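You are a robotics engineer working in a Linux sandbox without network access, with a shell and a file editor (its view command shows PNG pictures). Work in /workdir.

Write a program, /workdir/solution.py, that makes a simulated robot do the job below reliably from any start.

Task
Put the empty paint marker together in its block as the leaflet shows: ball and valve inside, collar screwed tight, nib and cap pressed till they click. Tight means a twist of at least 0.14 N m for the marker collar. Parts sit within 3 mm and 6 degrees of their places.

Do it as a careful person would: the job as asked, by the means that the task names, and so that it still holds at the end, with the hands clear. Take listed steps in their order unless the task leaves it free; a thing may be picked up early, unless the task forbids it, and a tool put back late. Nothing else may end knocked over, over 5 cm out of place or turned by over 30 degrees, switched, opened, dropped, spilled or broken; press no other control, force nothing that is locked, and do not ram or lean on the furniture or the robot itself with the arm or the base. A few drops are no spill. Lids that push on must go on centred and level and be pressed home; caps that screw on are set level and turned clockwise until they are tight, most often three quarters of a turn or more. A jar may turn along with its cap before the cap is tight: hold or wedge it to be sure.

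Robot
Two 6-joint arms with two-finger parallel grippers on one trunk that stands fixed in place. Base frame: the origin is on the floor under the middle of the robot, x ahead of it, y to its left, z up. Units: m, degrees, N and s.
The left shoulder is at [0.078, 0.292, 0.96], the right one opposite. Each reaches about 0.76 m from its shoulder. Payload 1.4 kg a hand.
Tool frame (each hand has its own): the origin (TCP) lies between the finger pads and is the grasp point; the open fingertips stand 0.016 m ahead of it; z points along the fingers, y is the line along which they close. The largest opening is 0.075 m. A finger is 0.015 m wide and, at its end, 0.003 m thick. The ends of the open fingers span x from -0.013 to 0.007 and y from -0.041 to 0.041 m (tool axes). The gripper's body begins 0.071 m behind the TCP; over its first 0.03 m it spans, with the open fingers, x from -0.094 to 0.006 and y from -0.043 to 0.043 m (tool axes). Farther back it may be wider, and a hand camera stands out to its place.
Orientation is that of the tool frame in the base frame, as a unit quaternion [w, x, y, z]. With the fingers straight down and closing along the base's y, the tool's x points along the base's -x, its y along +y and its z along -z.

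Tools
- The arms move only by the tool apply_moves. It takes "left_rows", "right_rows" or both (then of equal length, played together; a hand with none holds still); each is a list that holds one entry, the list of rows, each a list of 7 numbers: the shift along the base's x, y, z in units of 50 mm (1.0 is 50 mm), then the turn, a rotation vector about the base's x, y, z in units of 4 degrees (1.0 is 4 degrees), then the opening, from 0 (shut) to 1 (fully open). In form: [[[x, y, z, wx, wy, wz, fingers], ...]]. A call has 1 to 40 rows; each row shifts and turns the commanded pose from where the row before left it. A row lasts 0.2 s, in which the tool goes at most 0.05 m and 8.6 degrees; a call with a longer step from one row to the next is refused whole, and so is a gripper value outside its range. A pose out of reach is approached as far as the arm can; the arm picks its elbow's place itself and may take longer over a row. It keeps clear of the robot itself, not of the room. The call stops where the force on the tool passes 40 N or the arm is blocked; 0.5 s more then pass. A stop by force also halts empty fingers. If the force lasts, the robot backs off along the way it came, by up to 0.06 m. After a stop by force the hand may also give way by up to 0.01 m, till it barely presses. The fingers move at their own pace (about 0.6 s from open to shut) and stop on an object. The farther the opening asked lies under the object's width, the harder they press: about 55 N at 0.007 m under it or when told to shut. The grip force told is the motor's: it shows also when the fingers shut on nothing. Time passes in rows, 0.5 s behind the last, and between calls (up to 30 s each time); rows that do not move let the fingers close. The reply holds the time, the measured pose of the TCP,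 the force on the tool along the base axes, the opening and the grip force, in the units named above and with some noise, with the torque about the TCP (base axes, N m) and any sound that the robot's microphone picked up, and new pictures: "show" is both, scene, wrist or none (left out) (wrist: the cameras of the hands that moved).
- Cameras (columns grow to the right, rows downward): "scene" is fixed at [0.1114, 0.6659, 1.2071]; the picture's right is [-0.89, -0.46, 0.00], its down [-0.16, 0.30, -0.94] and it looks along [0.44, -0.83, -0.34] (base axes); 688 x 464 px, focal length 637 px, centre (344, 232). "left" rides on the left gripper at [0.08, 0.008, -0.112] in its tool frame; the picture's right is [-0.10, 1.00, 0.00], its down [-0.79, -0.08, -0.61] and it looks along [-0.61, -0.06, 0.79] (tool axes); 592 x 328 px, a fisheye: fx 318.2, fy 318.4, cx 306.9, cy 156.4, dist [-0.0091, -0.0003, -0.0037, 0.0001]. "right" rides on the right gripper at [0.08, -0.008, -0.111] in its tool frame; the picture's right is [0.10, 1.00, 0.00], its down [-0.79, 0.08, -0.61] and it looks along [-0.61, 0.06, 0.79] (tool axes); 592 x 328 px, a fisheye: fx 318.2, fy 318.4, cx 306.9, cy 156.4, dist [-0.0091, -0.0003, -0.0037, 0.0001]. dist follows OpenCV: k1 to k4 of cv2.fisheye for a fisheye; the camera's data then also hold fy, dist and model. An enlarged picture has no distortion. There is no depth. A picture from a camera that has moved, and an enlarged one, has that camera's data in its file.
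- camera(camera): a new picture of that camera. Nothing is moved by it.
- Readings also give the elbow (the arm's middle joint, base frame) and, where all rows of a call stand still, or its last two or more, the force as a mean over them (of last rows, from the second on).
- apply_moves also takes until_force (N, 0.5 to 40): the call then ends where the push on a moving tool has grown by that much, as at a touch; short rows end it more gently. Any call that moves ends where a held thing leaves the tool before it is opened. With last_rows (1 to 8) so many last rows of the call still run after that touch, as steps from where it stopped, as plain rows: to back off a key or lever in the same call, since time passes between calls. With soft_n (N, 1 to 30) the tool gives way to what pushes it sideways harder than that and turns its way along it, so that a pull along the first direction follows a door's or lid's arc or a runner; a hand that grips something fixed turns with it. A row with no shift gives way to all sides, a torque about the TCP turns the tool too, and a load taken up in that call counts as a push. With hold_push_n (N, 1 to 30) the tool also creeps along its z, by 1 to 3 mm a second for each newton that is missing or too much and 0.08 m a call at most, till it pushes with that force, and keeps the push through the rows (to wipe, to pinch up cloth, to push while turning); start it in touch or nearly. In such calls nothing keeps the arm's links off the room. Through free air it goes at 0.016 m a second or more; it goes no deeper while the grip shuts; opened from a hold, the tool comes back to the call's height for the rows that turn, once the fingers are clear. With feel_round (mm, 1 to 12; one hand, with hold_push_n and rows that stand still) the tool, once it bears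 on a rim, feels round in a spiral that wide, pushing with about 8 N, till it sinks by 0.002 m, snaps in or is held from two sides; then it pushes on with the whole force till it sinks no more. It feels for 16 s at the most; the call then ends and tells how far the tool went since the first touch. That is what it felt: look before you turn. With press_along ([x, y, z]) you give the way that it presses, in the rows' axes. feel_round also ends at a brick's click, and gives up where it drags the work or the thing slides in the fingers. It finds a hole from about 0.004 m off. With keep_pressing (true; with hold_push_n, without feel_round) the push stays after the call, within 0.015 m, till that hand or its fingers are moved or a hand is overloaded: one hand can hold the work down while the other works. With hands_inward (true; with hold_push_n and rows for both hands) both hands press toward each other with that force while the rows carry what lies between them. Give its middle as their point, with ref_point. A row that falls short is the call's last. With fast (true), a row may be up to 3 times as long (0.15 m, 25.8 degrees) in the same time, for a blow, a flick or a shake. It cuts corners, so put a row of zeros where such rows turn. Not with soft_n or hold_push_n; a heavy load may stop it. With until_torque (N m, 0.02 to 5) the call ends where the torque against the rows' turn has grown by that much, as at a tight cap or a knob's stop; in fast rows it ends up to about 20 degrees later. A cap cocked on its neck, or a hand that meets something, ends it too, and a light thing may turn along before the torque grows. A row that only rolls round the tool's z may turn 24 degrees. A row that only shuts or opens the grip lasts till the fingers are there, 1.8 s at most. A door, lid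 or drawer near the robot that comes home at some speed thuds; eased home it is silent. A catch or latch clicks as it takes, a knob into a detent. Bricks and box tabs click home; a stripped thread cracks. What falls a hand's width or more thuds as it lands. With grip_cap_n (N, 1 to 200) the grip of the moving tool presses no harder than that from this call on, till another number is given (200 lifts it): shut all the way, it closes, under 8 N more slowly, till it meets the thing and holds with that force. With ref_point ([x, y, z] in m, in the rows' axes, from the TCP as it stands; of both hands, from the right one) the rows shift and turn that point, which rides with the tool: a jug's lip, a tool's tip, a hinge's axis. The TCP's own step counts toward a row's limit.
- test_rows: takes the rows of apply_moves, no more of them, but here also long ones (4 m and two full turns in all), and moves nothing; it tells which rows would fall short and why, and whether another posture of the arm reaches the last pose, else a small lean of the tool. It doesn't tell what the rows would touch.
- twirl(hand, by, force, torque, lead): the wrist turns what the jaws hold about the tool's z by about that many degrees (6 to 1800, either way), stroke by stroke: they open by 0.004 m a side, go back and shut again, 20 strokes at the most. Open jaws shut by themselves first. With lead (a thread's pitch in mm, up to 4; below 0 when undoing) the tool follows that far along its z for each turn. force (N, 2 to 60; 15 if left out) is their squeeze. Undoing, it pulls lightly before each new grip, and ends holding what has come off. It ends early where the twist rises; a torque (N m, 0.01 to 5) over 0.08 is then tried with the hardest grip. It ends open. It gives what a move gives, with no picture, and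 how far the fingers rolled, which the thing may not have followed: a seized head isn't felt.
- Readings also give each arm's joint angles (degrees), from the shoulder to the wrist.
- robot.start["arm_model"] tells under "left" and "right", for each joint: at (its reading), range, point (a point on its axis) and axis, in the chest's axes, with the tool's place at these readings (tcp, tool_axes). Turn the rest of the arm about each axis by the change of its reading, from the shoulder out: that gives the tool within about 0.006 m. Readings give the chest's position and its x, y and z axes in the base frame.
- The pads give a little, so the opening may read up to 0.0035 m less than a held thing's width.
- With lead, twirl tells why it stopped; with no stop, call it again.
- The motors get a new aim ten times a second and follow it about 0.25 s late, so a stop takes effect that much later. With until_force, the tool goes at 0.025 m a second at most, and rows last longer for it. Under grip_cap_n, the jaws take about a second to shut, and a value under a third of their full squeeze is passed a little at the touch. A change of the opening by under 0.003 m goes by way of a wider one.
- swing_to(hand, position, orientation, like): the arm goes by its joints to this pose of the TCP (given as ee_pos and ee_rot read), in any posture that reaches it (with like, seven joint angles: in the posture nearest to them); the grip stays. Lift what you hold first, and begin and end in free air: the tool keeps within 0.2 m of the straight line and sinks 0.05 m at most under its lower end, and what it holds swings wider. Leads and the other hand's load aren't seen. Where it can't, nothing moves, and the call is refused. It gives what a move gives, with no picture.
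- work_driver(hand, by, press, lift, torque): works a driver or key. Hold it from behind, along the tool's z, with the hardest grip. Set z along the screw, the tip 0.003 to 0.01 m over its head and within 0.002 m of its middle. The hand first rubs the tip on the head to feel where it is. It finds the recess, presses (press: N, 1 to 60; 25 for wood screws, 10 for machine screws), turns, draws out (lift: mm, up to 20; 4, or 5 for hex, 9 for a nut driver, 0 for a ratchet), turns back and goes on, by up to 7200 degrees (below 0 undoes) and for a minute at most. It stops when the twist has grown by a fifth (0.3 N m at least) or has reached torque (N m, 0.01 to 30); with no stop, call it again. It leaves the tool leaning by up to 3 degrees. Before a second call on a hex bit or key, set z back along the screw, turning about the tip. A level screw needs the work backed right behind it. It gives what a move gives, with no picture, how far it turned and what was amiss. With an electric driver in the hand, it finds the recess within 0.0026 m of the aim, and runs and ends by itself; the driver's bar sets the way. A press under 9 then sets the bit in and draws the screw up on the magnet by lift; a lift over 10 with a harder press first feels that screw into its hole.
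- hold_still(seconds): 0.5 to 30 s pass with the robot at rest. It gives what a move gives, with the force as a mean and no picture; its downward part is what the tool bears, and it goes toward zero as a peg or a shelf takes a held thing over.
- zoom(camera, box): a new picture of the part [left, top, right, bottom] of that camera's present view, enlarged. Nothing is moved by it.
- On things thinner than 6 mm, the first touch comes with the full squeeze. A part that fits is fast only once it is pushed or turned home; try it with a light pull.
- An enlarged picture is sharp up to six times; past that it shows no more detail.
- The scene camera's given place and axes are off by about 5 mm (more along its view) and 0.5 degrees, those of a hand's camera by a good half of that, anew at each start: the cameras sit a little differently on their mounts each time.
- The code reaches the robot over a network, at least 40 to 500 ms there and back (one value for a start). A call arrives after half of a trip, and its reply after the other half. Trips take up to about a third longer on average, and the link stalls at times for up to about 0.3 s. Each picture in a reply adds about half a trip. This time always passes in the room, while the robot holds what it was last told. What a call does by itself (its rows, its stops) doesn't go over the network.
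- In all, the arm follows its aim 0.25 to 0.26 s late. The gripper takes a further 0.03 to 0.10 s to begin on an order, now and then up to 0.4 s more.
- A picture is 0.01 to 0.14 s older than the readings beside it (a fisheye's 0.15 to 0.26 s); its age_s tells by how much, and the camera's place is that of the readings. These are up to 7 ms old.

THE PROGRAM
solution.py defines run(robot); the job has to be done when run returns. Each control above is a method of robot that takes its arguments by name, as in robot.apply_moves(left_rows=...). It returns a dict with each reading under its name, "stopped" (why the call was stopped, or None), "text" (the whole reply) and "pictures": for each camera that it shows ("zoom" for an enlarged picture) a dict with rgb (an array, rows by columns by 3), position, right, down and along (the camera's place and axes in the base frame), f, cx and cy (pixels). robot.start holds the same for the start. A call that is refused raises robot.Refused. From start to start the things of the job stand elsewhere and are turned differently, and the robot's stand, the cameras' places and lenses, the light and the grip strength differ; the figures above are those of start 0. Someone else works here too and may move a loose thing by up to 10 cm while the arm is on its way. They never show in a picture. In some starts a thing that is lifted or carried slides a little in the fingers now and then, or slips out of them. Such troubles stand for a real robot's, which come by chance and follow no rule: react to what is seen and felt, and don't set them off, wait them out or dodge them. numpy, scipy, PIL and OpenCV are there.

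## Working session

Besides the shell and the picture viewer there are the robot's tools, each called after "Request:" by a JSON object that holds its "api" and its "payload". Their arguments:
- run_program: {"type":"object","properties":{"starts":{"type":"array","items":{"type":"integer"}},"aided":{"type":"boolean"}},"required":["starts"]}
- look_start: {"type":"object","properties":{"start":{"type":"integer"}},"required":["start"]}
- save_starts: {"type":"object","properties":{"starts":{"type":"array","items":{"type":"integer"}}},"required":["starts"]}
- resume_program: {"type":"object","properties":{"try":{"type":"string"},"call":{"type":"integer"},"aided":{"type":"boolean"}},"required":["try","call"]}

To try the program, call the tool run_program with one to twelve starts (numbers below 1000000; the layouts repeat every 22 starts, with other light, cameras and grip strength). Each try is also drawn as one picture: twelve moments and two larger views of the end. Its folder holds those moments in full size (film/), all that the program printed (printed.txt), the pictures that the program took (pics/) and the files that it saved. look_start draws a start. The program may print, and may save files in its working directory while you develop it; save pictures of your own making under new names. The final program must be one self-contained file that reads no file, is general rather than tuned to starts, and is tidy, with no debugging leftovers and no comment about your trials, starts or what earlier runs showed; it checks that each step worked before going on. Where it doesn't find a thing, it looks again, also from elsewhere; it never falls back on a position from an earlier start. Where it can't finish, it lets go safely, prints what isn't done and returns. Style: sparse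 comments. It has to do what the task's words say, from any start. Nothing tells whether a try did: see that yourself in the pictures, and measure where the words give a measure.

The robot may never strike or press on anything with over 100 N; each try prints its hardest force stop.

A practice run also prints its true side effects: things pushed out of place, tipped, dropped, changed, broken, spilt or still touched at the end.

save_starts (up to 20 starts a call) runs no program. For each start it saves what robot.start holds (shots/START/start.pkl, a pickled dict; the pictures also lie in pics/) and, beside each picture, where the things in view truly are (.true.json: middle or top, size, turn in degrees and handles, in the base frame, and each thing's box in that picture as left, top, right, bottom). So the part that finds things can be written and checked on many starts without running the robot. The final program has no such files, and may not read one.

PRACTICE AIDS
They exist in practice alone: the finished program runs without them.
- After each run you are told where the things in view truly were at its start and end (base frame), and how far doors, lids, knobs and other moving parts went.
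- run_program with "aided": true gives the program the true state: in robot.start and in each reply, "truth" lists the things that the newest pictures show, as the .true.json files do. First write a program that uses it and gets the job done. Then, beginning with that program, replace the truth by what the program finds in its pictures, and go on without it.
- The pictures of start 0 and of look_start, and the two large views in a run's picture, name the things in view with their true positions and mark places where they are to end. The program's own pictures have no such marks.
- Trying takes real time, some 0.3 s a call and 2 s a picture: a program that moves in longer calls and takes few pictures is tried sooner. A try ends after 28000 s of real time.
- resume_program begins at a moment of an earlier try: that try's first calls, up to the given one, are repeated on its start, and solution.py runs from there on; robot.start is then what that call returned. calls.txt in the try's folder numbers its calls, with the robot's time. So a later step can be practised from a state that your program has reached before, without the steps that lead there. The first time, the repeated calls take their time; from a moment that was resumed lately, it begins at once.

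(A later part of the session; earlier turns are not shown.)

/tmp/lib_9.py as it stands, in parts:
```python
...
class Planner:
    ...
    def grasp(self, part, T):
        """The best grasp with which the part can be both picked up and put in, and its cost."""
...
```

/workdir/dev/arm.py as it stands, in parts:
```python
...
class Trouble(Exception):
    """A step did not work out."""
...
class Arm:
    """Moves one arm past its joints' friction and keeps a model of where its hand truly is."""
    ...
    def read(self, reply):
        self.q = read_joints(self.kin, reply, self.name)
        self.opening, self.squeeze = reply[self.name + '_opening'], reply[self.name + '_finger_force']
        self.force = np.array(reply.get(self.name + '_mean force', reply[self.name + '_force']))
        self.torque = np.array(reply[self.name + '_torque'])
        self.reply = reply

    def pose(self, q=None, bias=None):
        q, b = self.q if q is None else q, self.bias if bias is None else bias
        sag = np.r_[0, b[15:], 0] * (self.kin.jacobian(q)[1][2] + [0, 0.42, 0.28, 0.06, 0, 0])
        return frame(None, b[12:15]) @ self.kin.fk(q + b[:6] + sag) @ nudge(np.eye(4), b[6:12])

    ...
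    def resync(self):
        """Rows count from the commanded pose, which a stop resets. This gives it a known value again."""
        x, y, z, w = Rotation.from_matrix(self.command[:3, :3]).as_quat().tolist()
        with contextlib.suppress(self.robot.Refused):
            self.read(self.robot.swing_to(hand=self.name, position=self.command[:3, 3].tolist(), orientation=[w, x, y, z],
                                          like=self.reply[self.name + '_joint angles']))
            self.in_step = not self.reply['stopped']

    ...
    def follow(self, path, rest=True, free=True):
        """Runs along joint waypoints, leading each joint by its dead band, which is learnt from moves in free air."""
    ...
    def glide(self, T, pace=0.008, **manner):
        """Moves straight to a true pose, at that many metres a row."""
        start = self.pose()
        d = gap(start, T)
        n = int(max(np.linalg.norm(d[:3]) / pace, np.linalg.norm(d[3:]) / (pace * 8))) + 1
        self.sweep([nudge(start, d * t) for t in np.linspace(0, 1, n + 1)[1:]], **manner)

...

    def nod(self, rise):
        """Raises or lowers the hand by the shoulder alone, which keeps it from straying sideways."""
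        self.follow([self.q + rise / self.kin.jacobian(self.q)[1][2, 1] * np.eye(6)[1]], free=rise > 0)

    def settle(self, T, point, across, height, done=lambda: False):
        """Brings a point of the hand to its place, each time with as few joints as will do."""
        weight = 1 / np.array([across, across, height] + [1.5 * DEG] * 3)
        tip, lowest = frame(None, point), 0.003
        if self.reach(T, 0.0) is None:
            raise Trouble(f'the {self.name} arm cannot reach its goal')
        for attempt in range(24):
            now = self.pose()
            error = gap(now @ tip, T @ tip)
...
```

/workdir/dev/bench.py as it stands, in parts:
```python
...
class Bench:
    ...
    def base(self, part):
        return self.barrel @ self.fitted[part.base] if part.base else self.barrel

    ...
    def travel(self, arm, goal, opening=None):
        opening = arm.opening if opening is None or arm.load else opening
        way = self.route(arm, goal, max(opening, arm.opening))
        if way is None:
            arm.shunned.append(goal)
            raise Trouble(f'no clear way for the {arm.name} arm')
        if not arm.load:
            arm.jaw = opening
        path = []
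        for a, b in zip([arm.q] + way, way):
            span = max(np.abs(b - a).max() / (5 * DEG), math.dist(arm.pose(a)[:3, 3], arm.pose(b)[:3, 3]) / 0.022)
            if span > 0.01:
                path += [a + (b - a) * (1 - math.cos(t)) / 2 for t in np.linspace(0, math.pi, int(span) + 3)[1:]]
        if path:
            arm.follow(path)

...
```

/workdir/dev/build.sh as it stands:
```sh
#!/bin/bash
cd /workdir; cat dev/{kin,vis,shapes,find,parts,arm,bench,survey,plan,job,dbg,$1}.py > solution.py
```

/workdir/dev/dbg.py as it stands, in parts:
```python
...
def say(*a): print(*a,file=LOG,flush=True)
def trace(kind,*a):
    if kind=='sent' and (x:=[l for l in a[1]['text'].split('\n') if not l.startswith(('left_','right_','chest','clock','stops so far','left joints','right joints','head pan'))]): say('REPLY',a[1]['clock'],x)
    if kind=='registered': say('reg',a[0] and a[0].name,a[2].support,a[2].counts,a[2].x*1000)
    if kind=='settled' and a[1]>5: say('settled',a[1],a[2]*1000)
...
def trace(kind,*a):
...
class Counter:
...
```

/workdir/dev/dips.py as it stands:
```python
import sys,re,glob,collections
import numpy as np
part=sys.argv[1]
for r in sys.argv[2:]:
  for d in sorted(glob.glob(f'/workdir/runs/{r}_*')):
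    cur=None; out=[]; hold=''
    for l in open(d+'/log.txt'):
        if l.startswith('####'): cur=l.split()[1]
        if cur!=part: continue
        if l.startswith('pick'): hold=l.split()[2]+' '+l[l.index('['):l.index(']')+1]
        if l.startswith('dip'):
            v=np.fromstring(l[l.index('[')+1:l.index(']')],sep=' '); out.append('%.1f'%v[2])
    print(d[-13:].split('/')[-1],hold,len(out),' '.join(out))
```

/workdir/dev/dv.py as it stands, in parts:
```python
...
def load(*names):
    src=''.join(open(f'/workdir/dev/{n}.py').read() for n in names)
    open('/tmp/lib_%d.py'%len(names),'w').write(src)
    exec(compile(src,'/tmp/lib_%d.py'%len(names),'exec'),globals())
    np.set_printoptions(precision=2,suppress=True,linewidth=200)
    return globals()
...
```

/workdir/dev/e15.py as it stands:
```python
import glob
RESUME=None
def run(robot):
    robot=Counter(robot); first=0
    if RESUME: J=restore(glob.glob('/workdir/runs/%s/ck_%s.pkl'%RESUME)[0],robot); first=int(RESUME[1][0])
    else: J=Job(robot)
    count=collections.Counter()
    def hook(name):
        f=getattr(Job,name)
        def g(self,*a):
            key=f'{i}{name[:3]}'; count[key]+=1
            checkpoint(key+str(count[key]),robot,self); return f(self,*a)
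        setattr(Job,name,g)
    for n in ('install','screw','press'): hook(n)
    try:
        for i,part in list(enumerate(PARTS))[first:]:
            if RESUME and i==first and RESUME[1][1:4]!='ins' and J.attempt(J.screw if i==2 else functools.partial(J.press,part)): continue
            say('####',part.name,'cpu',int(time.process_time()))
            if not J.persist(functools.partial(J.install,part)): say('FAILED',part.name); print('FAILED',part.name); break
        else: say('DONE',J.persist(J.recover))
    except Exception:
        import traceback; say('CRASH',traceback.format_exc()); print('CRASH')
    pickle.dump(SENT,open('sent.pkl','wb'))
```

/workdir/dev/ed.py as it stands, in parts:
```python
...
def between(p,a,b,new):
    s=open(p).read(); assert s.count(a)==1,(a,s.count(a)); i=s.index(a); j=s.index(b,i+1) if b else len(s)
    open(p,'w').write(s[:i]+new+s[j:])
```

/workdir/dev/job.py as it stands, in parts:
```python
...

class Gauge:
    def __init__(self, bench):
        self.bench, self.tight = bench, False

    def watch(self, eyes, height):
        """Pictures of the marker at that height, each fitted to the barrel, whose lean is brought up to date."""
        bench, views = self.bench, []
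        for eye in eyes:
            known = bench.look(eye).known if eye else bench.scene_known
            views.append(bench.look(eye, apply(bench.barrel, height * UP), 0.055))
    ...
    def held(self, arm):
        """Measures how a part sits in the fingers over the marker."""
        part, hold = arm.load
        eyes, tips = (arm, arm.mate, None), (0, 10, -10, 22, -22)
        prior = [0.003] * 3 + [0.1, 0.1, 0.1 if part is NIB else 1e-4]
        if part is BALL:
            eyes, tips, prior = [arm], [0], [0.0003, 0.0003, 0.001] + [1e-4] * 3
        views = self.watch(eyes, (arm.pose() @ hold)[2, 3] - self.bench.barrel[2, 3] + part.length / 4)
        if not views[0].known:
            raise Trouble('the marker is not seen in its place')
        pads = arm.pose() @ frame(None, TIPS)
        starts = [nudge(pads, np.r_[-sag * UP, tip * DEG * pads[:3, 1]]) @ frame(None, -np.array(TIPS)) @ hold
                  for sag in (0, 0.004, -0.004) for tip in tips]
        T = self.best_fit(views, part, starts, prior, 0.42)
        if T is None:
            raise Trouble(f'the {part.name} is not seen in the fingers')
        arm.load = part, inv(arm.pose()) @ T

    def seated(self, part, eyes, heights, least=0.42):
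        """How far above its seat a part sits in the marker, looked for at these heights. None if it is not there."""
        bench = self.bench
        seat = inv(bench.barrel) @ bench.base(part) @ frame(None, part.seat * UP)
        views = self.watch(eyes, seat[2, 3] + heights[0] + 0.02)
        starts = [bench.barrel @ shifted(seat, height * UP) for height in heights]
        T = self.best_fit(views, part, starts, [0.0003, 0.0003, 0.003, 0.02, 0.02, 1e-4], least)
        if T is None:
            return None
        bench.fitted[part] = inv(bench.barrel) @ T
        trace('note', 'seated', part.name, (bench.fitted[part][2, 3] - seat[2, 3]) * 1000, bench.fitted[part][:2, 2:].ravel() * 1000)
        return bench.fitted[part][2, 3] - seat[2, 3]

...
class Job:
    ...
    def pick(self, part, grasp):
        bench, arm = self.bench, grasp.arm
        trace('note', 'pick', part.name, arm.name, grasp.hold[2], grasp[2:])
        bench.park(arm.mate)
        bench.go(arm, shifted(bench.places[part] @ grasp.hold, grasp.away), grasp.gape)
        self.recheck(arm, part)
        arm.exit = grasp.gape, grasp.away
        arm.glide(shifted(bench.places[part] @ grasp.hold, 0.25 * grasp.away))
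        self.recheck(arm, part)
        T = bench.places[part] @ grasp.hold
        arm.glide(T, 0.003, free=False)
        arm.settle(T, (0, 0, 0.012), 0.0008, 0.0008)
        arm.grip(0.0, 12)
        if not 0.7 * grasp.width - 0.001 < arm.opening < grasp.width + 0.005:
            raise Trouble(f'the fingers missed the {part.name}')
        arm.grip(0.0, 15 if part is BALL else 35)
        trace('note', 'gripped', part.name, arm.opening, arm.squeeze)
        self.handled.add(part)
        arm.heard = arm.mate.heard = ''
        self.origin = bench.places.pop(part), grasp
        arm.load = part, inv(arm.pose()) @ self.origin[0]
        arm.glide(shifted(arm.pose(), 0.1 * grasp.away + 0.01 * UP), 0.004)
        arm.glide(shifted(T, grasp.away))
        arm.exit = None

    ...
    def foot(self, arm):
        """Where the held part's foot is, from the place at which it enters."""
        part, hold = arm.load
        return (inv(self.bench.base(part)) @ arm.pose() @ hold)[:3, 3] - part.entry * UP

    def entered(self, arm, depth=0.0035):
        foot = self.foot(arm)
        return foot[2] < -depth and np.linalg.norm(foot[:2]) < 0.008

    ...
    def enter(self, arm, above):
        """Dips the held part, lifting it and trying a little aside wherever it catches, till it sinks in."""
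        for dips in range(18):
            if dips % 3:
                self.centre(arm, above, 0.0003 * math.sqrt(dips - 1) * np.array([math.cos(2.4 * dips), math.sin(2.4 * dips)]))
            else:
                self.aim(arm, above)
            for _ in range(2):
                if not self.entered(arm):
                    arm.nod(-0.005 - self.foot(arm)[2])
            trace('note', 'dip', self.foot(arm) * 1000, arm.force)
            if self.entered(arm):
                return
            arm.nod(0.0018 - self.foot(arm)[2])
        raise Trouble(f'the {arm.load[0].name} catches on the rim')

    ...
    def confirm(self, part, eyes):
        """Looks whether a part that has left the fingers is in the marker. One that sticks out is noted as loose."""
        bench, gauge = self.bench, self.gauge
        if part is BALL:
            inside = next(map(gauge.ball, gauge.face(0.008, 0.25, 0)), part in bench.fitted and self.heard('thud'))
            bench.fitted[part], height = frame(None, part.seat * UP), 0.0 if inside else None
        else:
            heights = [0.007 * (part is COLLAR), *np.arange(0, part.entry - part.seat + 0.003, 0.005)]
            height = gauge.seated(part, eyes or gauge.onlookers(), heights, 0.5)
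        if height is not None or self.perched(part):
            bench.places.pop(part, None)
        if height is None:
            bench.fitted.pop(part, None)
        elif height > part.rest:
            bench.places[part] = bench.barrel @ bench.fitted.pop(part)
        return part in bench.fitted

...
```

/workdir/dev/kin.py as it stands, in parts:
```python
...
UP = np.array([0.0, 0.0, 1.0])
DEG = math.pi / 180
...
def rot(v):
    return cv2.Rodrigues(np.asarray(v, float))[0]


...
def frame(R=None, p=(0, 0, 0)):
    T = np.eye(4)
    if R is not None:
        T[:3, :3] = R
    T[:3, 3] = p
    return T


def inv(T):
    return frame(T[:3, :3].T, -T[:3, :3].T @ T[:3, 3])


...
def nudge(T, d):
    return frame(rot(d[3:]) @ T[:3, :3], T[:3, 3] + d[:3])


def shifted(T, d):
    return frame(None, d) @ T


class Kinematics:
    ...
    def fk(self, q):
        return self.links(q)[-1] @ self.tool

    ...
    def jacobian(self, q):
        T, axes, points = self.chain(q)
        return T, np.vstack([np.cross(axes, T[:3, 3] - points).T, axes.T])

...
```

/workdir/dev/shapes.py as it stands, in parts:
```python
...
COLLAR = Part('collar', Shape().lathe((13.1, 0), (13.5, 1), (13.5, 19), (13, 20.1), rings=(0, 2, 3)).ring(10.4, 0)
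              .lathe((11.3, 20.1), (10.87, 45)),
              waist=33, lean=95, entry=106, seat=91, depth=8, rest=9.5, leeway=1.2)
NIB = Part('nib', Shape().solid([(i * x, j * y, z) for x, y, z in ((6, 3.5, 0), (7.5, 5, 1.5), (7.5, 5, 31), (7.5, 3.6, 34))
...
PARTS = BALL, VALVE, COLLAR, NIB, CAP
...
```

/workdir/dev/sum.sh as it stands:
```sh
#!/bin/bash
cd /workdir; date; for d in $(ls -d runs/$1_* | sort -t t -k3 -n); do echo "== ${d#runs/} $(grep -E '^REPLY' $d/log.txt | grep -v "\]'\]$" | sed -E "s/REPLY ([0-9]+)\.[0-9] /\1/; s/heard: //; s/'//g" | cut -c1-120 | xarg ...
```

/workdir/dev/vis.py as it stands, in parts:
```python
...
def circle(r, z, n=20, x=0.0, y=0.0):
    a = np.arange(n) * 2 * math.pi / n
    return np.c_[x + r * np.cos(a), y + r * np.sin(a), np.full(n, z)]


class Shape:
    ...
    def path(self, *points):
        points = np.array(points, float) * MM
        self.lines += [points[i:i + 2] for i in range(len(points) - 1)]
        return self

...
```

```bash
cd /workdir && python - <<'EOF'
import glob,collections,numpy as np
D=collections.defaultdict(list)
for r in ('042','043','044'):
  for d in sorted(glob.glob(f'runs/{r}_*')):
    seen=set()
    for l in open(d+'/log.txt'):
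        if l.startswith('seated'):
            w=l.split(); v=np.fromstring(l[l.index('[')+1:l.index(']')],sep=' ')
            D[w[1],w[1] in seen].append((float(w[2]),np.degrees(np.hypot(v[0],v[2])/1000))); seen.add(w[1])
np.set_printoptions(precision=1,suppress=True,linewidth=220)
for k,v in sorted(D.items()):
    v=np.array(v); print(k,'h',np.sort(v[:,0])[::(3 if len(v)>45 else 1)],'tilt',np.sort(v[:,1])[-6:])
EOF
```

```text
('cap', False) h [1.1 1.1 1.3 1.3 1.3 1.3 1.3 1.3 1.3 1.3 1.3 1.4 1.4 1.4 1.4 1.4 1.4 1.4 1.4 1.4 1.4 1.4 1.5 1.5 1.5 1.5 1.5 1.5 1.5 1.6 1.6 1.7 1.9 1.9] tilt [0.6 0.6 0.6 0.7 0.8 0.9]
('cap', True) h [-1.3 -0.4 -0.3 -0.1 -0.  -0.   0.   0.1  0.1  0.1  0.3  0.6  1.   1.1  1.1  1.2  1.2  1.3  1.3  1.3  1.4  1.4  1.6] tilt [0.7 0.7 0.7 0.9 1.  1.3]
('collar', False) h [7.  7.  7.  7.  7.  7.  7.1 7.1 7.1 7.2 7.2 7.2 7.2 7.2 7.2 7.3 7.3 7.3 7.3 7.3 7.3 7.3 7.3 7.3 7.3 7.3 7.3 7.3 7.4 7.4 7.4 7.5 8.  9.  9.3] tilt [ 0.9  0.9  1.   1.3  5.1 11.5]
('collar', True) h [-1.1 -0.4 -0.4 -0.4 -0.3 -0.3 -0.3 -0.2 -0.2 -0.1  0.   0.1  0.2  0.3  0.4  0.5  0.6  0.8  0.9  1.2  1.4  1.5  1.8  1.9  2.   2.1  2.2  2.6  2.8  2.9  3.   3.2  3.5  3.6  3.9  3.9  4.2  4.3  4.4  4.6  4.7  4.8  4.9
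  5.1  5.2  5.3  5.3  5.5  5.6  5.8  5.9  5.9  6.   6.2  6.3  6.4  6.5  6.7  6.8  6.9  7.   7.1  7.2  7.2  7.5  8.2  8.8 10.6] tilt [5.5 6.5 6.7 6.8 7.3 7.6]
('nib', False) h [0.9 1.1 1.1 1.1 1.2 1.2 1.2 1.2 1.2 1.2 1.2 1.2 1.2 1.2 1.2 1.2 1.2 1.3 1.3 1.3 1.3 1.3 1.3 1.3 1.3 1.3 1.3 1.3 1.3 1.3 1.3 1.3 1.4 1.4] tilt [0.7 0.7 0.7 0.7 1.  1.2]
('nib', True) h [-0.3 -0.2 -0.1 -0.1 -0.1 -0.   0.   0.1  0.1  0.2  0.4  0.9  1.   1.1  1.1  1.1  1.2  1.2  1.3  1.3  1.3  1.5  1.9] tilt [0.8 0.8 0.9 0.9 1.  1.4]
('valve', False) h [-0.1 -0.   0.   0.   0.1  0.1  0.1  0.1  0.1  0.1  0.1  0.1  0.1  0.1  0.1  0.1  0.1  0.1  0.1  0.1  0.1  0.1  0.1  0.1  0.1  0.1  0.1  0.2  0.2  0.2  0.2  0.2  0.2  0.2  0.3  0.4] tilt [0.7 0.8 0.8 0.8 0.9 1. ]
```

```bash
cd /workdir && for f in $(grep -lE "^seated collar (8\.|9\.0|7\.9)" runs/04[234]_*/log.txt); do echo $f; grep -m1 -B7 -A9 -E "^seated collar" $f | grep -E "^(seated|lower|dip|followed|fit|watch)" | cut -c1-130; done | head -60
```

```text
runs/042_start29/log.txt
watch [-0.32 -0.07  0.01 -1.86 12.11  0.  ] [0.8  0.45 0.69] [True, True, True]
fit 16 collar [-0.16  0.17 -0.26 -0.1   0.03 -0.  ] [0.81 0.69 0.7 ] [189. 120.  55.]
dip [-0.25 -1.36 -4.83] [-0.7 -0.2  0.4]
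lower [-0.03  0.34 -7.79] [-0.9 -0.5  1.8]
watch [ 0.08  0.05  0.   -6.1   3.35 -0.  ] [0.68 0.4  0.61] [True, True, True]
fit 17 collar [-0.21 -0.21  0.26 -0.08  0.33 -0.  ] [0.83 0.62 0.81] [242. 152.  80.]
seated collar 7.260199121993257 [-1.46  0.21  5.82 -0.21]
watch [0. 0. 0. 0. 0. 0.] [0.] [False]
runs/042_start43/log.txt
watch [-0.5  -0.56  0.    8.7  -6.56 -0.  ] [0.56 0.63] [False, True, True]
fit 19 collar [ 0.12  0.2  -0.14 -0.43  0.24  0.  ] [0.17 0.7  0.71] [232. 204. 154.]
watch [ 0.01  0.35  0.   -0.08  9.83 -0.  ] [0.72 0.69] [True, True]
fit 20 collar [ 0.29 -0.16 -0.01 -0.09 -0.18  0.  ] [0.84 0.82] [239. 154.]
seated collar 6.9970952492065255 [-3.23  0.31 -1.26  0.11]
watch [-0.17  0.24  0.   -3.53  7.85  0.  ] [0.92] [True]
fit 21 collar [-0.31 -0.19  1.24  0.24  0.01  0.  ] [0.86] [214.]
seated collar 8.236469337814272 [ 3.12 -0.07 -2.77 -0.37]
runs/042_start61/log.txt
watch [-0.28  0.1   0.01 -1.8   3.48  0.  ] [0.64 0.49 0.72] [True, True, True]
fit 13 collar [ 0.34 -0.23 -0.16 -0.06 -0.01 -0.  ] [0.81 0.71 0.8 ] [180. 115. 132.]
dip [-0.63 -1.   -5.92] [ 0.4 -0.4  0.1]
lower [-0.57 -0.29 -7.82] [0.7 0.  0.1]
watch [ -0.62  -0.42   0.01 -16.5    6.03   0.  ] [0.63 0.61 0.53] [True, True, True]
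fit 14 collar [-0.07 -0.29  0.33  0.92 -0.38 -0.  ] [0.75 0.79 0.64] [243. 168. 197.]
seated collar 7.3270903734740935 [16.05  0.3  -6.68 -0.08]
watch [ 3.65 -1.9   0.   -0.13 15.73 -0.  ] [0.39] [False]
fit 15 collar [1.3  0.27 2.56 1.63 0.36 0.  ] [0.4] [238.]
runs/042_start63/log.txt
dip [-0.81 -2.34 -0.48] [0.6 1.  1. ]
dip [ 0.39  0.06 -3.8 ] [-1.3 -2.6 -0.6]
lower [-1.73  0.15 -6.38] [-1.2  0.2 -0.9]
lower [-0.13 -0.08 -7.87] [-2.2 -0.5  1.2]
watch [ 0.43  0.05  0.   -9.31  0.2   0.  ] [0.4  0.45 0.82] [True, True, True]
fit 18 collar [-0.09 -0.63  0.05 -0.57 -0.46  0.  ] [0.32 0.69 0.76] [247. 205. 167.]
seated collar 7.042510965289503 [-9.84  0.63 -8.32 -0.08]
watch [-0.06  0.37  0.   -0.73  1.08 -0.  ] [0.77] [False]
fit 19 collar [ 0.65  0.12 -0.09  0.06 -0.23 -0.  ] [0.86] [243.]
runs/042_start64/log.txt
dip [ 0.34 -1.11 -5.35] [ 1.1  0.8 -0.2]
lower [ 0.41  0.12 -5.7 ] [-0.6 -1.1 -0.2]
lower [-0.15 -0.5  -7.26] [-0.7 -0.4 -0.7]
watch [-0.26  0.03  0.    8.46  2.59  0.  ] [0.53 0.52 0.66] [True, True, True]
fit 22 collar [-0.09  0.21  0.17 -0.36 -0.17 -0.  ] [0.81 0.8  0.78] [242. 202. 113.]
seated collar 7.167325720819989 [-6.55 -0.21  2.48  0.09]
watch [-0.54  0.11 -0.    0.31 -0.54  0.  ] [0.68] [False]
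fit 23 collar [ 0.87  0.14  2.03  0.01 -0.5  -0.  ] [0.89] [244.]
runs/043_start48/log.txt
dip [ 0.26 -0.55  0.42] [-1.5  1.2 -0.7]
dip [-0.55 -0.61 -1.29] [-1.   0.7 -0.1]
dip [-1.26 -0.77 -4.94] [-0.5  0.6  0.2]
lower [-0.02  0.05 -7.2 ] [-0.8  0.   1.6]
watch [-0.22  0.16  0.   -8.88 -2.37 -0.  ] [0.89 0.81 0.83] [True, True, True]
fit 14 collar [ 0.25 -0.24  1.05  0.4   0.2   0.  ] [0.9 0.  0.8] [191.   0.   3.]
seated collar 8.042516741496474 [6.97 0.24 3.67 0.26]
fit 15 collar [-0.66 -2.29 -3.19 -0.09 -0.4  -0.  ] [0.88] [208.]
followed 8.042516741496447 [-0.41 -2.53 95.85  5.51 -3.42  0.04]
runs/043_start68/log.txt
lower [ 0.25  1.42 -5.52] [-1.2  1.3  0.3]
lower [ 0.62  1.2  -5.52] [-1.1  0.5 -0.4]
```

```bash
cd /workdir && grep -m1 -B10 -A24 -E "^seated collar" runs/043_start68/log.txt | grep -E "^(seated|lower|dip|followed|collar grip)" | cut -c1-130; echo; for f in runs/04[34]_*/log.txt; do sed -n '/#### collar/,/^seated collar/p' $f | grep ^lower | sed -E 's/lower \[ *[-0-9.]+ +[-0-9.]+ +([-0-9.]+).*/\1/' | xargs; done
```

```text
dip [-0.4  -0.36 -3.59] [0.  0.2 0.5]
lower [-0.33  0.98 -5.38] [1.6 0.  0.7]
lower [ 0.1   1.45 -5.53] [-1.4  0.1  0.8]
lower [ 0.25  1.42 -5.52] [-1.2  1.3  0.3]
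lower [ 0.62  1.2  -5.52] [-1.1  0.5 -0.4]
seated collar 9.039094686195654 [-88.98  -0.6    0.81   0.41]
followed 9.039094686195654 [  0.2    0.87 100.77 -99.49   4.33   0.07]
collar grip 21.1
followed 6.675583781556721 [ 0.56  2.14 98.4  -2.44  8.03 -0.02]
collar grip 21.3
followed 6.498568912247954 [-0.16  1.76 98.22 -4.98  8.57 -0.03]
collar grip 21.3
followed 5.918938146418945 [ 0.42  1.89 97.65 -9.41  8.64 -0.05]
collar grip 21.1

-5.73 -8.24
-7.2
-7.17
-7.69

-7.73
-7.69
-5.38 -5.53 -5.52 -5.52
-7.5
-7.66
-7.86
-7.99
-7.64
-7.95
-8.26
-7.9

-7.24
-7.71
-7.54
-7.89
-7.87
-8.01
-7.9
```

```bash
cd /workdir && python - <<'EOF'
import sys; sys.path.insert(0,'dev'); from ed import *
between('dev/arm.py','    def nod(self','    def settle(','''    def nod(self, rise, aside=0.0):
        """Raises or lowers the hand by the shoulder alone, so that it strays little, and swings it aside by the base joint."""
        J = self.kin.jacobian(self.q)[1]
        swings = np.linspace(0, aside, int(abs(aside) / 0.0015) + 2)[1:] / np.linalg.norm(J[:2, 0])
        self.follow([self.q + np.r_[swing, rise / J[2, 1], np.zeros(4)] for swing in swings], free=rise > 0)

''')
sub('dev/arm.py',("self.opening, self.squeeze = reply[self.name + '_opening'], reply[self.name + '_finger_force']","self.opening = reply[self.name + '_opening']"))
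sub('dev/job.py',
("arm.opening, arm.squeeze)","arm.opening)"),
('''        for dips in range(18):
''','''        # The barrel gives way in its block, so the collar, which has the least play, is rubbed to and fro on the neck.
        swings = (0, 0.005, -0.01, 0.01, -0.01, 0.005) if arm.load[0] is COLLAR else (0, 0)
        for dips in range(18):
'''),
('''            for _ in range(2):
                if not self.entered(arm):
                    arm.nod(-0.005 - self.foot(arm)[2])
''','''            for aside in swings:
                if not self.entered(arm):
                    arm.nod(-0.005 - self.foot(arm)[2], aside)
                    trace('note', 'swing', aside, self.foot(arm) * 1000)
'''),
('''        starts = [bench.barrel @ shifted(seat, height * UP) for height in heights]
''','''        starts = [bench.barrel @ shifted(seat, height * UP) for height in heights]
        starts += [bench.base(part) @ frame(rot(axis), (part.entry - 0.004) * UP) for axis in circle(17 * DEG, 0, 8)]
'''),
('''        if T is None:
            raise Trouble('the collar is not seen by the turning hand')''','''        if T is None or askew(T):
            raise Trouble('the collar is not seen upright by the turning hand')'''),
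("        elif height > part.rest:","        elif height > part.rest or askew(bench.fitted[part]):"),
('''class Gauge:
''','''def askew(T):
    return T[2, 2] < math.cos(8 * DEG)


class Gauge:
'''),
('''        self.handled.add(part)
''','''        self.handled.add(part)
        perched = self.perched(part)
'''),
('''        arm.glide(shifted(arm.pose(), 0.1 * grasp.away + 0.01 * UP), 0.004)
''','''        if perched:
            arm.glide(nudge(self.origin[0], np.r_[0.008 * UP, np.cross(self.origin[0][:3, 2], UP)]) @ inv(arm.load[1]), 0.002)
        arm.glide(shifted(arm.pose(), 0.1 * grasp.away + 0.01 * UP), 0.004)
'''))
sub('dev/shapes.py',("rest=9.5","rest=11.5"))
EOF
grep -n "\.force\b" dev/{arm,bench,survey,plan,job}.py | grep -v trace; sed -i "s/^RESUME=.*/RESUME=('044_start1004','2ins3')/" dev/e15.py; dev/build.sh e15
```

```text
dev/arm.py:57:        self.force = np.array(reply.get(self.name + '_mean force', reply[self.name + '_force']))
```

Request:
{"api": "resume_program", "payload": {"try": "044_start1004", "call": 408, "aided": true}}

```text
start 1004: the program ran to its end; ended at 1249 s after 372 calls; force stops 0; side effects: none; picture: runs/047_start1004/film.png
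truly, at the start (base frame, m): mixing ball middle [0.48, 0.033, 0.763], turned 110.0 degrees; marker valve middle [0.457, 0.097, 0.775], turned -41.0 degrees; marker collar middle [0.604, -0.093, 0.78], turned -16.0 degrees; felt nib middle [0.461, -0.044, 0.757], turned -79.0 degrees; jumbo marker cap middle [0.494, 0.199, 0.764], turned -18.0 degrees; empty marker barrel middle [0.509, 0.071, 0.81], turned -45.0 degrees; marker filling board middle [0.509, 0.071, 0.767], turned -45.0 degrees
truly, at the end (base frame, m): marker valve middle [0.509, 0.072, 0.857], turned -46.0 degrees; marker collar middle [0.509, 0.072, 0.871], turned 43.0 degrees; felt nib middle [0.509, 0.072, 0.895], turned -137.0 degrees; jumbo marker cap middle [0.509, 0.072, 0.893], turned -36.0 degrees; empty marker barrel middle [0.509, 0.072, 0.81], turned -46.0 degrees; marker filling board middle [0.509, 0.071, 0.767], turned -45.0 degrees; paint marker leaflet middle [0.752, 0.236, 0.873], turned -42.0 degrees
```

```bash
cd /workdir && grep -v '^reg.*\[0\.\] \[0\.\]' runs/047_start1004/log.txt | cut -c1-150 | head -48
```

```text
#### collar cpu 0
CHECKPOINT 2ins1 408
track [-0.1  -0.05  0.    0.    0.   -0.03] (0.8744903703586976, 0.7672223861597578)
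review nib 0.9062445286668016
review cap 0.9229151885478784
watch [-0.04  0.26  0.01  0.29  2.39 -0.  ] [0.81 0.78] [True, True]
fit 1 collar [  0.21  -0.28   2.3    6.53 -18.9    1.2 ] [0.85 0.79] [237. 162.]
seated collar 9.303842197112527 [-137.55    0.35 -314.89   -0.04]
cost 1.2789830774270405
pick collar left [-0.5  -0.   -0.87  0.04] (0.022321756497450114, 0.038321756497450114, array([-0.03, -0.  ,  0.06]))
fit 2 recheck [-1.18  0.31  0.84  0.12  0.35  0.  ] 0.8380312542059241 0
fit 3 recheck [-0.64  0.07  0.37  0.09 -0.38  0.  ] 0.8631023130754871 0
gripped collar 0.0205
watch [ 0.16 -0.12  0.   -4.36 -0.64 -0.  ] [0.69 0.46 0.75] [True, True, True]
fit 4 collar [ 0.62 -0.7  -0.64 -0.26  0.23  0.  ] [0.88 0.83 0.74] [175. 108. 115.]
watch [ 0.2   0.04  0.   -2.33 -2.61 -0.  ] [0.7  0.54 0.75] [True, True, True]
fit 5 collar [ 0.24  0.36  0.11 -0.14 -0.21  0.  ] [0.9  0.76 0.77] [174. 126. 113.]
aimed [0.41 0.61 1.38]
swing 0 [-0.74  0.53 -4.52]
dip [-0.74  0.53 -4.52] [ 0.4 -1.  -0.2]
lower [-0.37  0.2  -7.57] [ 1.8 -1.   0.5]
watch [ 0.17  0.03  0.   -1.06 -4.6  -0.  ] [0.82 0.6  0.79] [True, True, True]
fit 6 collar [0.02 0.04 0.12 0.29 0.34 0.  ] [0.84 0.76 0.82] [238. 167. 163.]
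seated collar 7.11680397002877 [ 7.71 -0.01  0.86  0.04]
CHECKPOINT 2scr1 458
track [ 0.5  -0.38  0.    0.    0.   -0.25] (0.8753704982740136, 0.7694011621099536)
review nib 0.9026700290931263
review cap 0.9240375012077731
twist cost 3.815948920070978
fit 7 collar [-1.12  0.46  0.77  0.27 -0.4   0.  ] [0.88] [244.]
followed 7.116803970028757 [-1.1   0.5  98.88  9.79 -1.13  0.02]
collar grip 21.3
idle [0.05 0.04 0.09 0.07 0.08 0.09 0.08 0.07 0.05 0.05 0.08]
fit 8 collar [-0.86  0.15 -0.74 -0.07 -0.19 -0.  ] [0.86] [231.]
followed 6.376270696041492 [-1.96  0.65 98.14  8.6  -4.54  0.03]
collar grip 20.9
end 0.05
fit 9 collar [-0.63 -0.58 -0.77 -0.16  0.06  0.  ] [0.86] [231.]
followed 5.608785209101436 [-2.59  0.06 97.38  5.82 -3.49  0.04]
collar grip 21.1
end 0.06
fit 10 collar [-0.16  0.05 -0.73  0.05 -0.07 -0.  ] [0.85] [231.]
followed 4.877704095318486 [-2.75  0.11 96.65  6.63 -4.67  0.04]
collar grip 21.2
end 0.03
fit 11 collar [ 0.56  0.94 -0.63 -0.05 -0.11 -0.  ] [0.88] [232.]
followed 4.243141301241788 [-2.19  1.05 96.01  5.76 -6.68  0.05]
collar grip 20.8
```

```bash
cd /workdir && sed -i "s/^RESUME=.*/RESUME=None/" dev/e15.py && cat dev/e15.py > dev/e18.py && cat >> dev/e18.py <<'EOF'
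_run=run
def run(robot):
    rng=np.random.default_rng(int(robot.start['pictures']['scene']['rgb'].sum()))
    plan={PARTS[i]:int(rng.integers(2,6)) for i in rng.choice(5,2,replace=False)}; n=collections.Counter()
    send=Arm.send
    def sabotage(self,aims,**o):
        if self.load:
            p=self.load[0]; n[p]+=1
            if plan.get(p)==n[p]:
                k=int(rng.integers(len(aims)))+1; send(self,aims[:k])
                self.jaw=self.opening+.008; send(self,[aims[k-1]]*3); self.jaw=0.; send(self,[aims[k-1]]*2)
                say('TROUBLE dropped',p.name,n[p],self.pose()[:3,3])
                if rng.random()<.6:
                    self.shunned.append(aims[-1])
                    for arm in (self,self.mate):
                        arm.command,arm.aim,arm.in_step=arm.kin.fk(arm.q),arm.q,False; arm.resync()
                    raise Trouble('slipped')
                aims=aims[k-1:]
        send(self,aims,**o)
    Arm.send=sabotage
    _run(robot)
EOF
dev/build.sh e18
```

```text
(no output)
```

Request:
{"api": "run_program", "payload": {"starts": [2002,2003,2004,2005,2006,2007,2008,2009,2010,2011], "aided": true}}

```text
start 2002: the program ran to its end; ended at 922 s after 613 calls; force stops 0; side effects: none; picture: runs/048_start2002/film.png
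truly, at the start (base frame, m): mixing ball middle [0.538, 0.167, 0.763], turned -108.0 degrees; marker valve middle [0.582, 0.169, 0.775], turned 52.0 degrees; marker collar middle [0.481, 0.163, 0.762], turned 114.0 degrees; felt nib middle [0.498, 0.032, 0.775], turned -74.0 degrees; jumbo marker cap middle [0.53, -0.098, 0.782], turned -72.0 degrees; empty marker barrel middle [0.56, 0.04, 0.81], turned -90.0 degrees; marker filling board middle [0.56, 0.04, 0.767], turned -90.0 degrees
truly, at the end (base frame, m): marker valve middle [0.559, 0.039, 0.857], turned 25.0 degrees; marker collar middle [0.559, 0.039, 0.871], turned 96.0 degrees; jumbo marker cap middle [0.559, 0.039, 0.893], turned -66.0 degrees; empty marker barrel middle [0.559, 0.039, 0.81], turned -95.0 degrees
slipped
slipped

start 2003: the program ran to its end; ended at 1379 s after 911 calls; force stops 0; side effects: none; picture: runs/048_start2003/film.png
truly, at the start (base frame, m): mixing ball middle [0.541, -0.152, 0.763], turned -167.0 degrees; marker valve middle [0.554, -0.002, 0.775], turned -96.0 degrees; marker collar middle [0.489, -0.114, 0.78], turned 100.0 degrees; felt nib middle [0.529, 0.082, 0.775], turned -86.0 degrees; jumbo marker cap middle [0.453, 0.168, 0.782], turned 101.0 degrees; empty marker barrel middle [0.51, 0.04, 0.81], turned -90.0 degrees; marker filling board middle [0.51, 0.04, 0.767], turned -90.0 degrees
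truly, at the end (base frame, m): marker collar middle [0.51, 0.04, 0.871], turned 100.0 degrees; felt nib middle [0.516, 0.048, 0.91], turned -80.0 degrees; jumbo marker cap middle [0.453, 0.168, 0.782], turned 101.0 degrees; empty marker barrel middle [0.51, 0.04, 0.81], turned -91.0 degrees
the valve is not seen in the fingers
the nib is not seen in the fingers
the slot in the collar is not seen
the nib was not found
the nib was not found
the nib was not found
the nib was not found
FAILED nib

start 2004: the program ran to its end; ended at 1352 s after 734 calls; force stops 0; side effects: none; picture: runs/048_start2004/film.png
truly, at the start (base frame, m): mixing ball middle [0.52, -0.199, 0.763], turned -63.0 degrees; marker valve middle [0.546, 0.131, 0.775], turned -43.0 degrees; marker collar middle [0.674, -0.161, 0.753], turned -87.0 degrees; felt nib middle [0.475, 0.096, 0.757], turned -178.0 degrees; jumbo marker cap middle [0.503, 0.179, 0.782], turned -72.0 degrees
truly, at the end (base frame, m): mixing ball middle [0.559, -0.006, 0.766], turned -39.0 degrees; marker valve middle [0.56, -0.01, 0.857], turned -89.0 degrees; marker collar middle [0.56, -0.01, 0.871], turned -103.0 degrees; felt nib middle [0.56, -0.01, 0.895], turned -102.0 degrees; jumbo marker cap middle [0.56, -0.01, 0.893], turned -103.0 degrees
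slipped
the cap is not seen in the fingers

start 2005: the program ran to its end; ended at 1157 s after 687 calls; force stops 0; side effects: none; picture: runs/048_start2005/film.png
truly, at the start (base frame, m): mixing ball middle [0.547, 0.012, 0.763], turned 156.0 degrees; marker valve middle [0.413, 0.103, 0.775], turned -155.0 degrees; marker collar middle [0.52, -0.049, 0.78], turned -79.0 degrees; felt nib middle [0.427, -0.023, 0.747], turned -179.0 degrees; jumbo marker cap middle [0.472, 0.115, 0.782], turned -59.0 degrees; empty marker barrel middle [0.438, 0.071, 0.81], turned -45.0 degrees; marker filling board middle [0.438, 0.071, 0.767], turned -45.0 degrees; paint marker leaflet middle [0.605, 0.197, 0.873], turned -42.0 degrees
truly, at the end (base frame, m): marker valve middle [0.438, 0.071, 0.857], turned -137.0 degrees; marker collar middle [0.438, 0.071, 0.871], turned -62.0 degrees; felt nib middle [0.438, 0.071, 0.895], turned -63.0 degrees; jumbo marker cap middle [0.438, 0.071, 0.893], turned -108.0 degrees; paint marker leaflet middle [0.605, 0.197, 0.873], turned -42.0 degrees; empty marker barrel middle [0.438, 0.071, 0.81], turned -43.0 degrees; marker filling board middle [0.438, 0.071, 0.767], turned -45.0 degrees
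the valve is not seen in the fingers
slipped

start 2006: the program ran to its end; ended at 991 s after 712 calls; force stops 0; side effects: none; picture: runs/048_start2006/film.png
truly, at the start (base frame, m): mixing ball middle [0.602, 0.24, 0.763], turned 14.0 degrees; marker valve middle [0.503, 0.086, 0.775], turned -130.0 degrees; marker collar middle [0.454, 0.164, 0.753], turned 99.0 degrees; felt nib middle [0.456, -0.006, 0.757], turned 130.0 degrees; jumbo marker cap middle [0.528, 0.223, 0.782], turned 150.0 degrees; empty marker barrel middle [0.56, 0.09, 0.81], turned -90.0 degrees; marker filling board middle [0.56, 0.09, 0.767], turned -90.0 degrees
truly, at the end (base frame, m): marker valve middle [0.56, 0.088, 0.857], turned -163.0 degrees; marker collar middle [0.56, 0.088, 0.871], turned -30.0 degrees; felt nib middle [0.56, 0.088, 0.895], turned 150.0 degrees; jumbo marker cap middle [0.56, 0.088, 0.893], turned 80.0 degrees; empty marker barrel middle [0.56, 0.088, 0.81], turned -91.0 degrees; paint marker leaflet middle [0.753, 0.229, 0.873], turned -88.0 degrees; marker filling board middle [0.56, 0.088, 0.767], turned -90.0 degrees
slipped
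slipped

start 2007: the program ran to its end; ended at 1102 s after 640 calls; force stops 0; side effects: none; picture: runs/048_start2007/film.png
truly, at the start (base frame, m): mixing ball middle [0.366, -0.187, 0.763], turned -40.0 degrees; marker valve middle [0.34, -0.057, 0.757], turned -34.0 degrees; marker collar middle [0.496, -0.177, 0.753], turned 29.0 degrees; felt nib middle [0.407, 0.024, 0.745], turned -135.0 degrees; jumbo marker cap middle [0.623, -0.032, 0.753], turned -138.0 degrees; empty marker barrel middle [0.424, -0.085, 0.81], turned -135.0 degrees; marker filling board middle [0.424, -0.085, 0.767], turned -135.0 degrees; paint marker leaflet middle [0.664, -0.201, 0.873], turned -130.0 degrees
truly, at the end (base frame, m): mixing ball middle [0.421, -0.088, 0.766], turned -12.0 degrees; marker valve middle [0.425, -0.085, 0.857], turned -15.0 degrees; marker collar middle [0.424, -0.085, 0.871], turned 102.0 degrees; felt nib middle [0.424, -0.085, 0.895], turned 102.0 degrees; jumbo marker cap middle [0.424, -0.085, 0.893], turned 11.0 degrees; empty marker barrel middle [0.424, -0.085, 0.81], turned -134.0 degrees; paint marker leaflet middle [0.664, -0.201, 0.873], turned -130.0 degrees; marker filling board middle [0.424, -0.085, 0.767], turned -135.0 degrees
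slipped

start 2008: the program ran to its end; ended at 887 s after 555 calls; force stops 0; side effects: none; picture: runs/048_start2008/film.png
truly, at the start (base frame, m): mixing ball middle [0.445, 0.005, 0.763], turned 29.0 degrees; marker valve middle [0.456, -0.054, 0.757], turned -157.0 degrees; marker collar middle [0.544, -0.069, 0.78], turned 20.0 degrees; felt nib middle [0.37, 0.016, 0.757], turned -53.0 degrees; jumbo marker cap middle [0.363, 0.067, 0.782], turned 52.0 degrees; empty marker barrel middle [0.438, 0.071, 0.81], turned -45.0 degrees; marker filling board middle [0.438, 0.071, 0.767], turned -45.0 degrees; paint marker leaflet middle [0.523, 0.307, 0.873], turned -34.0 degrees
truly, at the end (base frame, m): marker valve middle [0.438, 0.07, 0.857], turned -89.0 degrees; marker collar middle [0.438, 0.07, 0.871], turned 33.0 degrees; felt nib middle [0.438, 0.07, 0.895], turned 34.0 degrees; jumbo marker cap middle [0.438, 0.07, 0.893], turned 109.0 degrees; paint marker leaflet middle [0.523, 0.307, 0.873], turned -34.0 degrees; empty marker barrel middle [0.438, 0.07, 0.81], turned -47.0 degrees; marker filling board middle [0.438, 0.071, 0.767], turned -45.0 degrees
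the ball is not seen in the fingers
the valve is no longer where it was
slipped

start 2009: the program ran to its end; ended at 1064 s after 705 calls; force stops 0; side effects: none; picture: runs/048_start2009/film.png
truly, at the start (base frame, m): marker valve middle [0.53, 0.067, 0.775], turned 54.0 degrees; marker collar middle [0.515, -0.253, 0.78], turned -168.0 degrees; felt nib middle [0.471, -0.091, 0.757], turned -169.0 degrees; jumbo marker cap middle [0.514, -0.189, 0.782], turned 21.0 degrees
truly, at the end (base frame, m): marker valve middle [0.564, -0.066, 0.857], turned 16.0 degrees; marker collar middle [0.564, -0.066, 0.871], turned -160.0 degrees; felt nib middle [0.564, -0.066, 0.895], turned -160.0 degrees; jumbo marker cap middle [0.564, -0.066, 0.893], turned 18.0 degrees; empty marker barrel middle [0.564, -0.065, 0.81], turned -105.0 degrees
the ball is not seen in the fingers
the cap is not seen in the fingers

start 2010: the program ran to its end; ended at 1343 s after 819 calls; force stops 0; side effects: none; picture: runs/048_start2010/film.png
truly, at the start (base frame, m): mixing ball middle [0.481, 0.095, 0.763], turned -64.0 degrees; marker valve middle [0.465, 0.044, 0.775], turned -134.0 degrees; marker collar middle [0.663, -0.058, 0.753], turned -117.0 degrees; felt nib middle [0.392, 0.093, 0.775], turned -17.0 degrees; jumbo marker cap middle [0.511, -0.075, 0.782], turned 5.0 degrees; empty marker barrel middle [0.438, 0.071, 0.81], turned -45.0 degrees; marker filling board middle [0.438, 0.071, 0.767], turned -45.0 degrees; paint marker leaflet middle [0.595, 0.27, 0.873], turned -56.0 degrees
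truly, at the end (base frame, m): marker valve middle [0.442, 0.072, 0.857], turned 140.0 degrees; marker collar middle [0.441, 0.072, 0.871], turned -155.0 degrees; felt nib middle [0.441, 0.072, 0.895], turned 25.0 degrees; jumbo marker cap middle [0.441, 0.072, 0.893], turned 115.0 degrees; paint marker leaflet middle [0.595, 0.27, 0.873], turned -56.0 degrees; empty marker barrel middle [0.441, 0.072, 0.81], turned -48.0 degrees; marker filling board middle [0.441, 0.072, 0.767], turned -45.0 degrees
slipped
slipped

start 2011: the program ran to its end; ended at 1387 s after 738 calls; force stops 0; side effects: none; picture: runs/048_start2011/film.png
truly, at the start (base frame, m): mixing ball middle [0.575, -0.012, 0.763], turned -111.0 degrees; marker valve middle [0.485, -0.148, 0.748], turned -161.0 degrees; marker collar middle [0.426, 0.084, 0.753], turned -126.0 degrees; felt nib middle [0.355, -0.02, 0.757], turned 90.0 degrees; jumbo marker cap middle [0.231, -0.113, 0.754], turned 40.0 degrees; empty marker barrel middle [0.424, -0.085, 0.81], turned -135.0 degrees; marker filling board middle [0.424, -0.085, 0.767], turned -135.0 degrees; paint marker leaflet middle [0.572, -0.354, 0.873], turned -132.0 degrees
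truly, at the end (base frame, m): marker valve middle [0.425, -0.085, 0.857], turned 42.0 degrees; marker collar middle [0.424, -0.085, 0.871], turned 39.0 degrees; felt nib middle [0.424, -0.085, 0.895], turned 38.0 degrees; jumbo marker cap middle [0.424, -0.085, 0.893], turned -36.0 degrees; paint marker leaflet middle [0.572, -0.354, 0.873], turned -132.0 degrees; empty marker barrel middle [0.424, -0.085, 0.81], turned -138.0 degrees; marker filling board middle [0.425, -0.085, 0.767], turned -135.0 degrees
slipped
slipped
```

```bash
cd /workdir && dev/sum.sh 048 | cut -c1-170; python dev/dips.py collar 048
```

```text
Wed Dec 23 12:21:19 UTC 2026
== 048_start2002 140[thud] 804[snap] 911[snap] DONE True
  1 TROUBLE dropped nib 2 [0.46 0.02 0.86]
  1 TROUBLE slipped [attempt, g, install, put_in, fetch, pick, glide, sweep, follow, sabotage]
  1 TROUBLE dropped cap 4 [0.55 0.04 0.96]
  1 TROUBLE slipped [attempt, g, install, put_in, glide, sweep, follow, sabotage]
== 048_start2003 221[thud] FAILED nib
  1 TROUBLE dropped valve 2 [ 0.55 -0.04  0.84]
  1 TROUBLE the valve is not seen in the fingers [attempt, g, install, put_in, held]
  1 TROUBLE dropped nib 3 [0.51 0.05 0.98]
  1 TROUBLE the nib is not seen in the fingers [attempt, g, install, put_in, held]
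  1 TROUBLE the slot in the collar is not seen [attempt, g, install, put_in]
  4 TROUBLE the nib was not found [attempt, g, install, put_in, fetch, locate]
== 048_start2004 197[thud] 1000[snap] 1337[snap] DONE True
  1 TROUBLE dropped collar 4 [0.39 0.21 0.79]
  1 TROUBLE slipped [attempt, g, install, put_in, fetch, set_down, glide, sweep, follow, sabotage]
  1 TROUBLE dropped cap 2 [0.47 0.19 0.86]
  1 TROUBLE the cap is not seen in the fingers [attempt, g, install, put_in, held]
== 048_start2005 230[thud] 868[snap] 1146[snap] DONE True
  1 TROUBLE dropped valve 5 [0.43 0.08 0.88]
  1 TROUBLE the valve is not seen in the fingers [attempt, g, install, put_in, enter, aim, held]
  1 TROUBLE dropped cap 3 [0.44 0.16 0.87]
  1 TROUBLE slipped [attempt, g, install, put_in, bring, go, travel, follow, sabotage]
== 048_start2006 133[thud] 768[snap] 980[snap] DONE True
  1 TROUBLE dropped ball 4 [0.54 0.09 0.89]
  1 TROUBLE slipped [attempt, g, install, put_in, glide, sweep, follow, sabotage]
  1 TROUBLE dropped cap 2 [0.5  0.23 0.82]
  1 TROUBLE slipped [attempt, g, install, put_in, fetch, pick, glide, sweep, follow, sabotage]
== 048_start2007 152[thud] 306[thud] 888[snap] 1091[snap] DONE True
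  1 TROUBLE dropped valve 5 [ 0.42 -0.08  0.9 ]
  1 TROUBLE slipped [attempt, g, install, put_in, glide, sweep, follow, sabotage]
  1 TROUBLE dropped collar 3 [ 0.55 -0.19  0.98]
== 048_start2008 157[thud] 774[snap] 876[snap] DONE True
  1 TROUBLE dropped ball 4 [0.43 0.07 0.9 ]
  1 TROUBLE the ball is not seen in the fingers [attempt, g, install, put_in, held]
  1 TROUBLE the valve is no longer where it was [attempt, g, install, put_in, fetch, pick, recheck]
  1 TROUBLE dropped nib 4 [0.44 0.07 0.94]
  1 TROUBLE slipped [attempt, g, install, put_in, glide, sweep, follow, sabotage]
== 048_start2009 265[thud] 953[snap] 1052[snap] DONE True
  1 TROUBLE dropped ball 3 [0.58 0.09 0.85]
  1 TROUBLE the ball is not seen in the fingers [attempt, g, install, put_in, held]
  1 TROUBLE dropped cap 4 [ 0.56 -0.07  0.98]
  1 TROUBLE the cap is not seen in the fingers [attempt, g, install, put_in, held]
== 048_start2010 189[thud] 1059[snap] 1331[snap] DONE True
  1 TROUBLE dropped collar 3 [0.27 0.22 0.82]
  1 TROUBLE slipped [attempt, g, install, put_in, fetch, set_down, go, travel, follow, sabotage]
  1 TROUBLE dropped cap 2 [ 0.49 -0.08  0.85]
  1 TROUBLE slipped [attempt, g, install, put_in, fetch, pick, glide, sweep, follow, sabotage]
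== 048_start2011 200[thud] 1017[snap] 1374[snap] DONE True
  1 TROUBLE dropped valve 5 [ 0.29 -0.01  0.77]
  1 TROUBLE slipped [attempt, g, install, put_in, fetch, set_down, glide, sweep, follow, sabotage]
  1 TROUBLE dropped cap 5 [ 0.34 -0.24  0.78]
  1 TROUBLE slipped [attempt, g, install, put_in, fetch, set_down, glide, sweep, follow, sabotage]
048_start2002 left [-0.64 -0.   -0.77  0.04] 1 -6.7
048_start2003 right [-0.57 -0.   -0.82  0.04] 1 -4.8
048_start2004 left [-0.91  0.   -0.42  0.04] 1 -5.6
048_start2005 right [-0.57  0.   -0.82  0.04] 1 -4.7
048_start2006 left [ 0.71  0.   -0.71  0.04] 1 -5.9
048_start2007 right [-0.87  0.   -0.5   0.04] 1 -4.6
048_start2008 right [-0.57 -0.   -0.82  0.04] 1 -6.1
048_start2009 right [-0.64 -0.   -0.77  0.04] 1 -5.2
048_start2010 left [-1.   -0.   -0.09  0.03] 1 -7.9
048_start2011 left [ 0.71 -0.   -0.71  0.04] 1 -3.8
```

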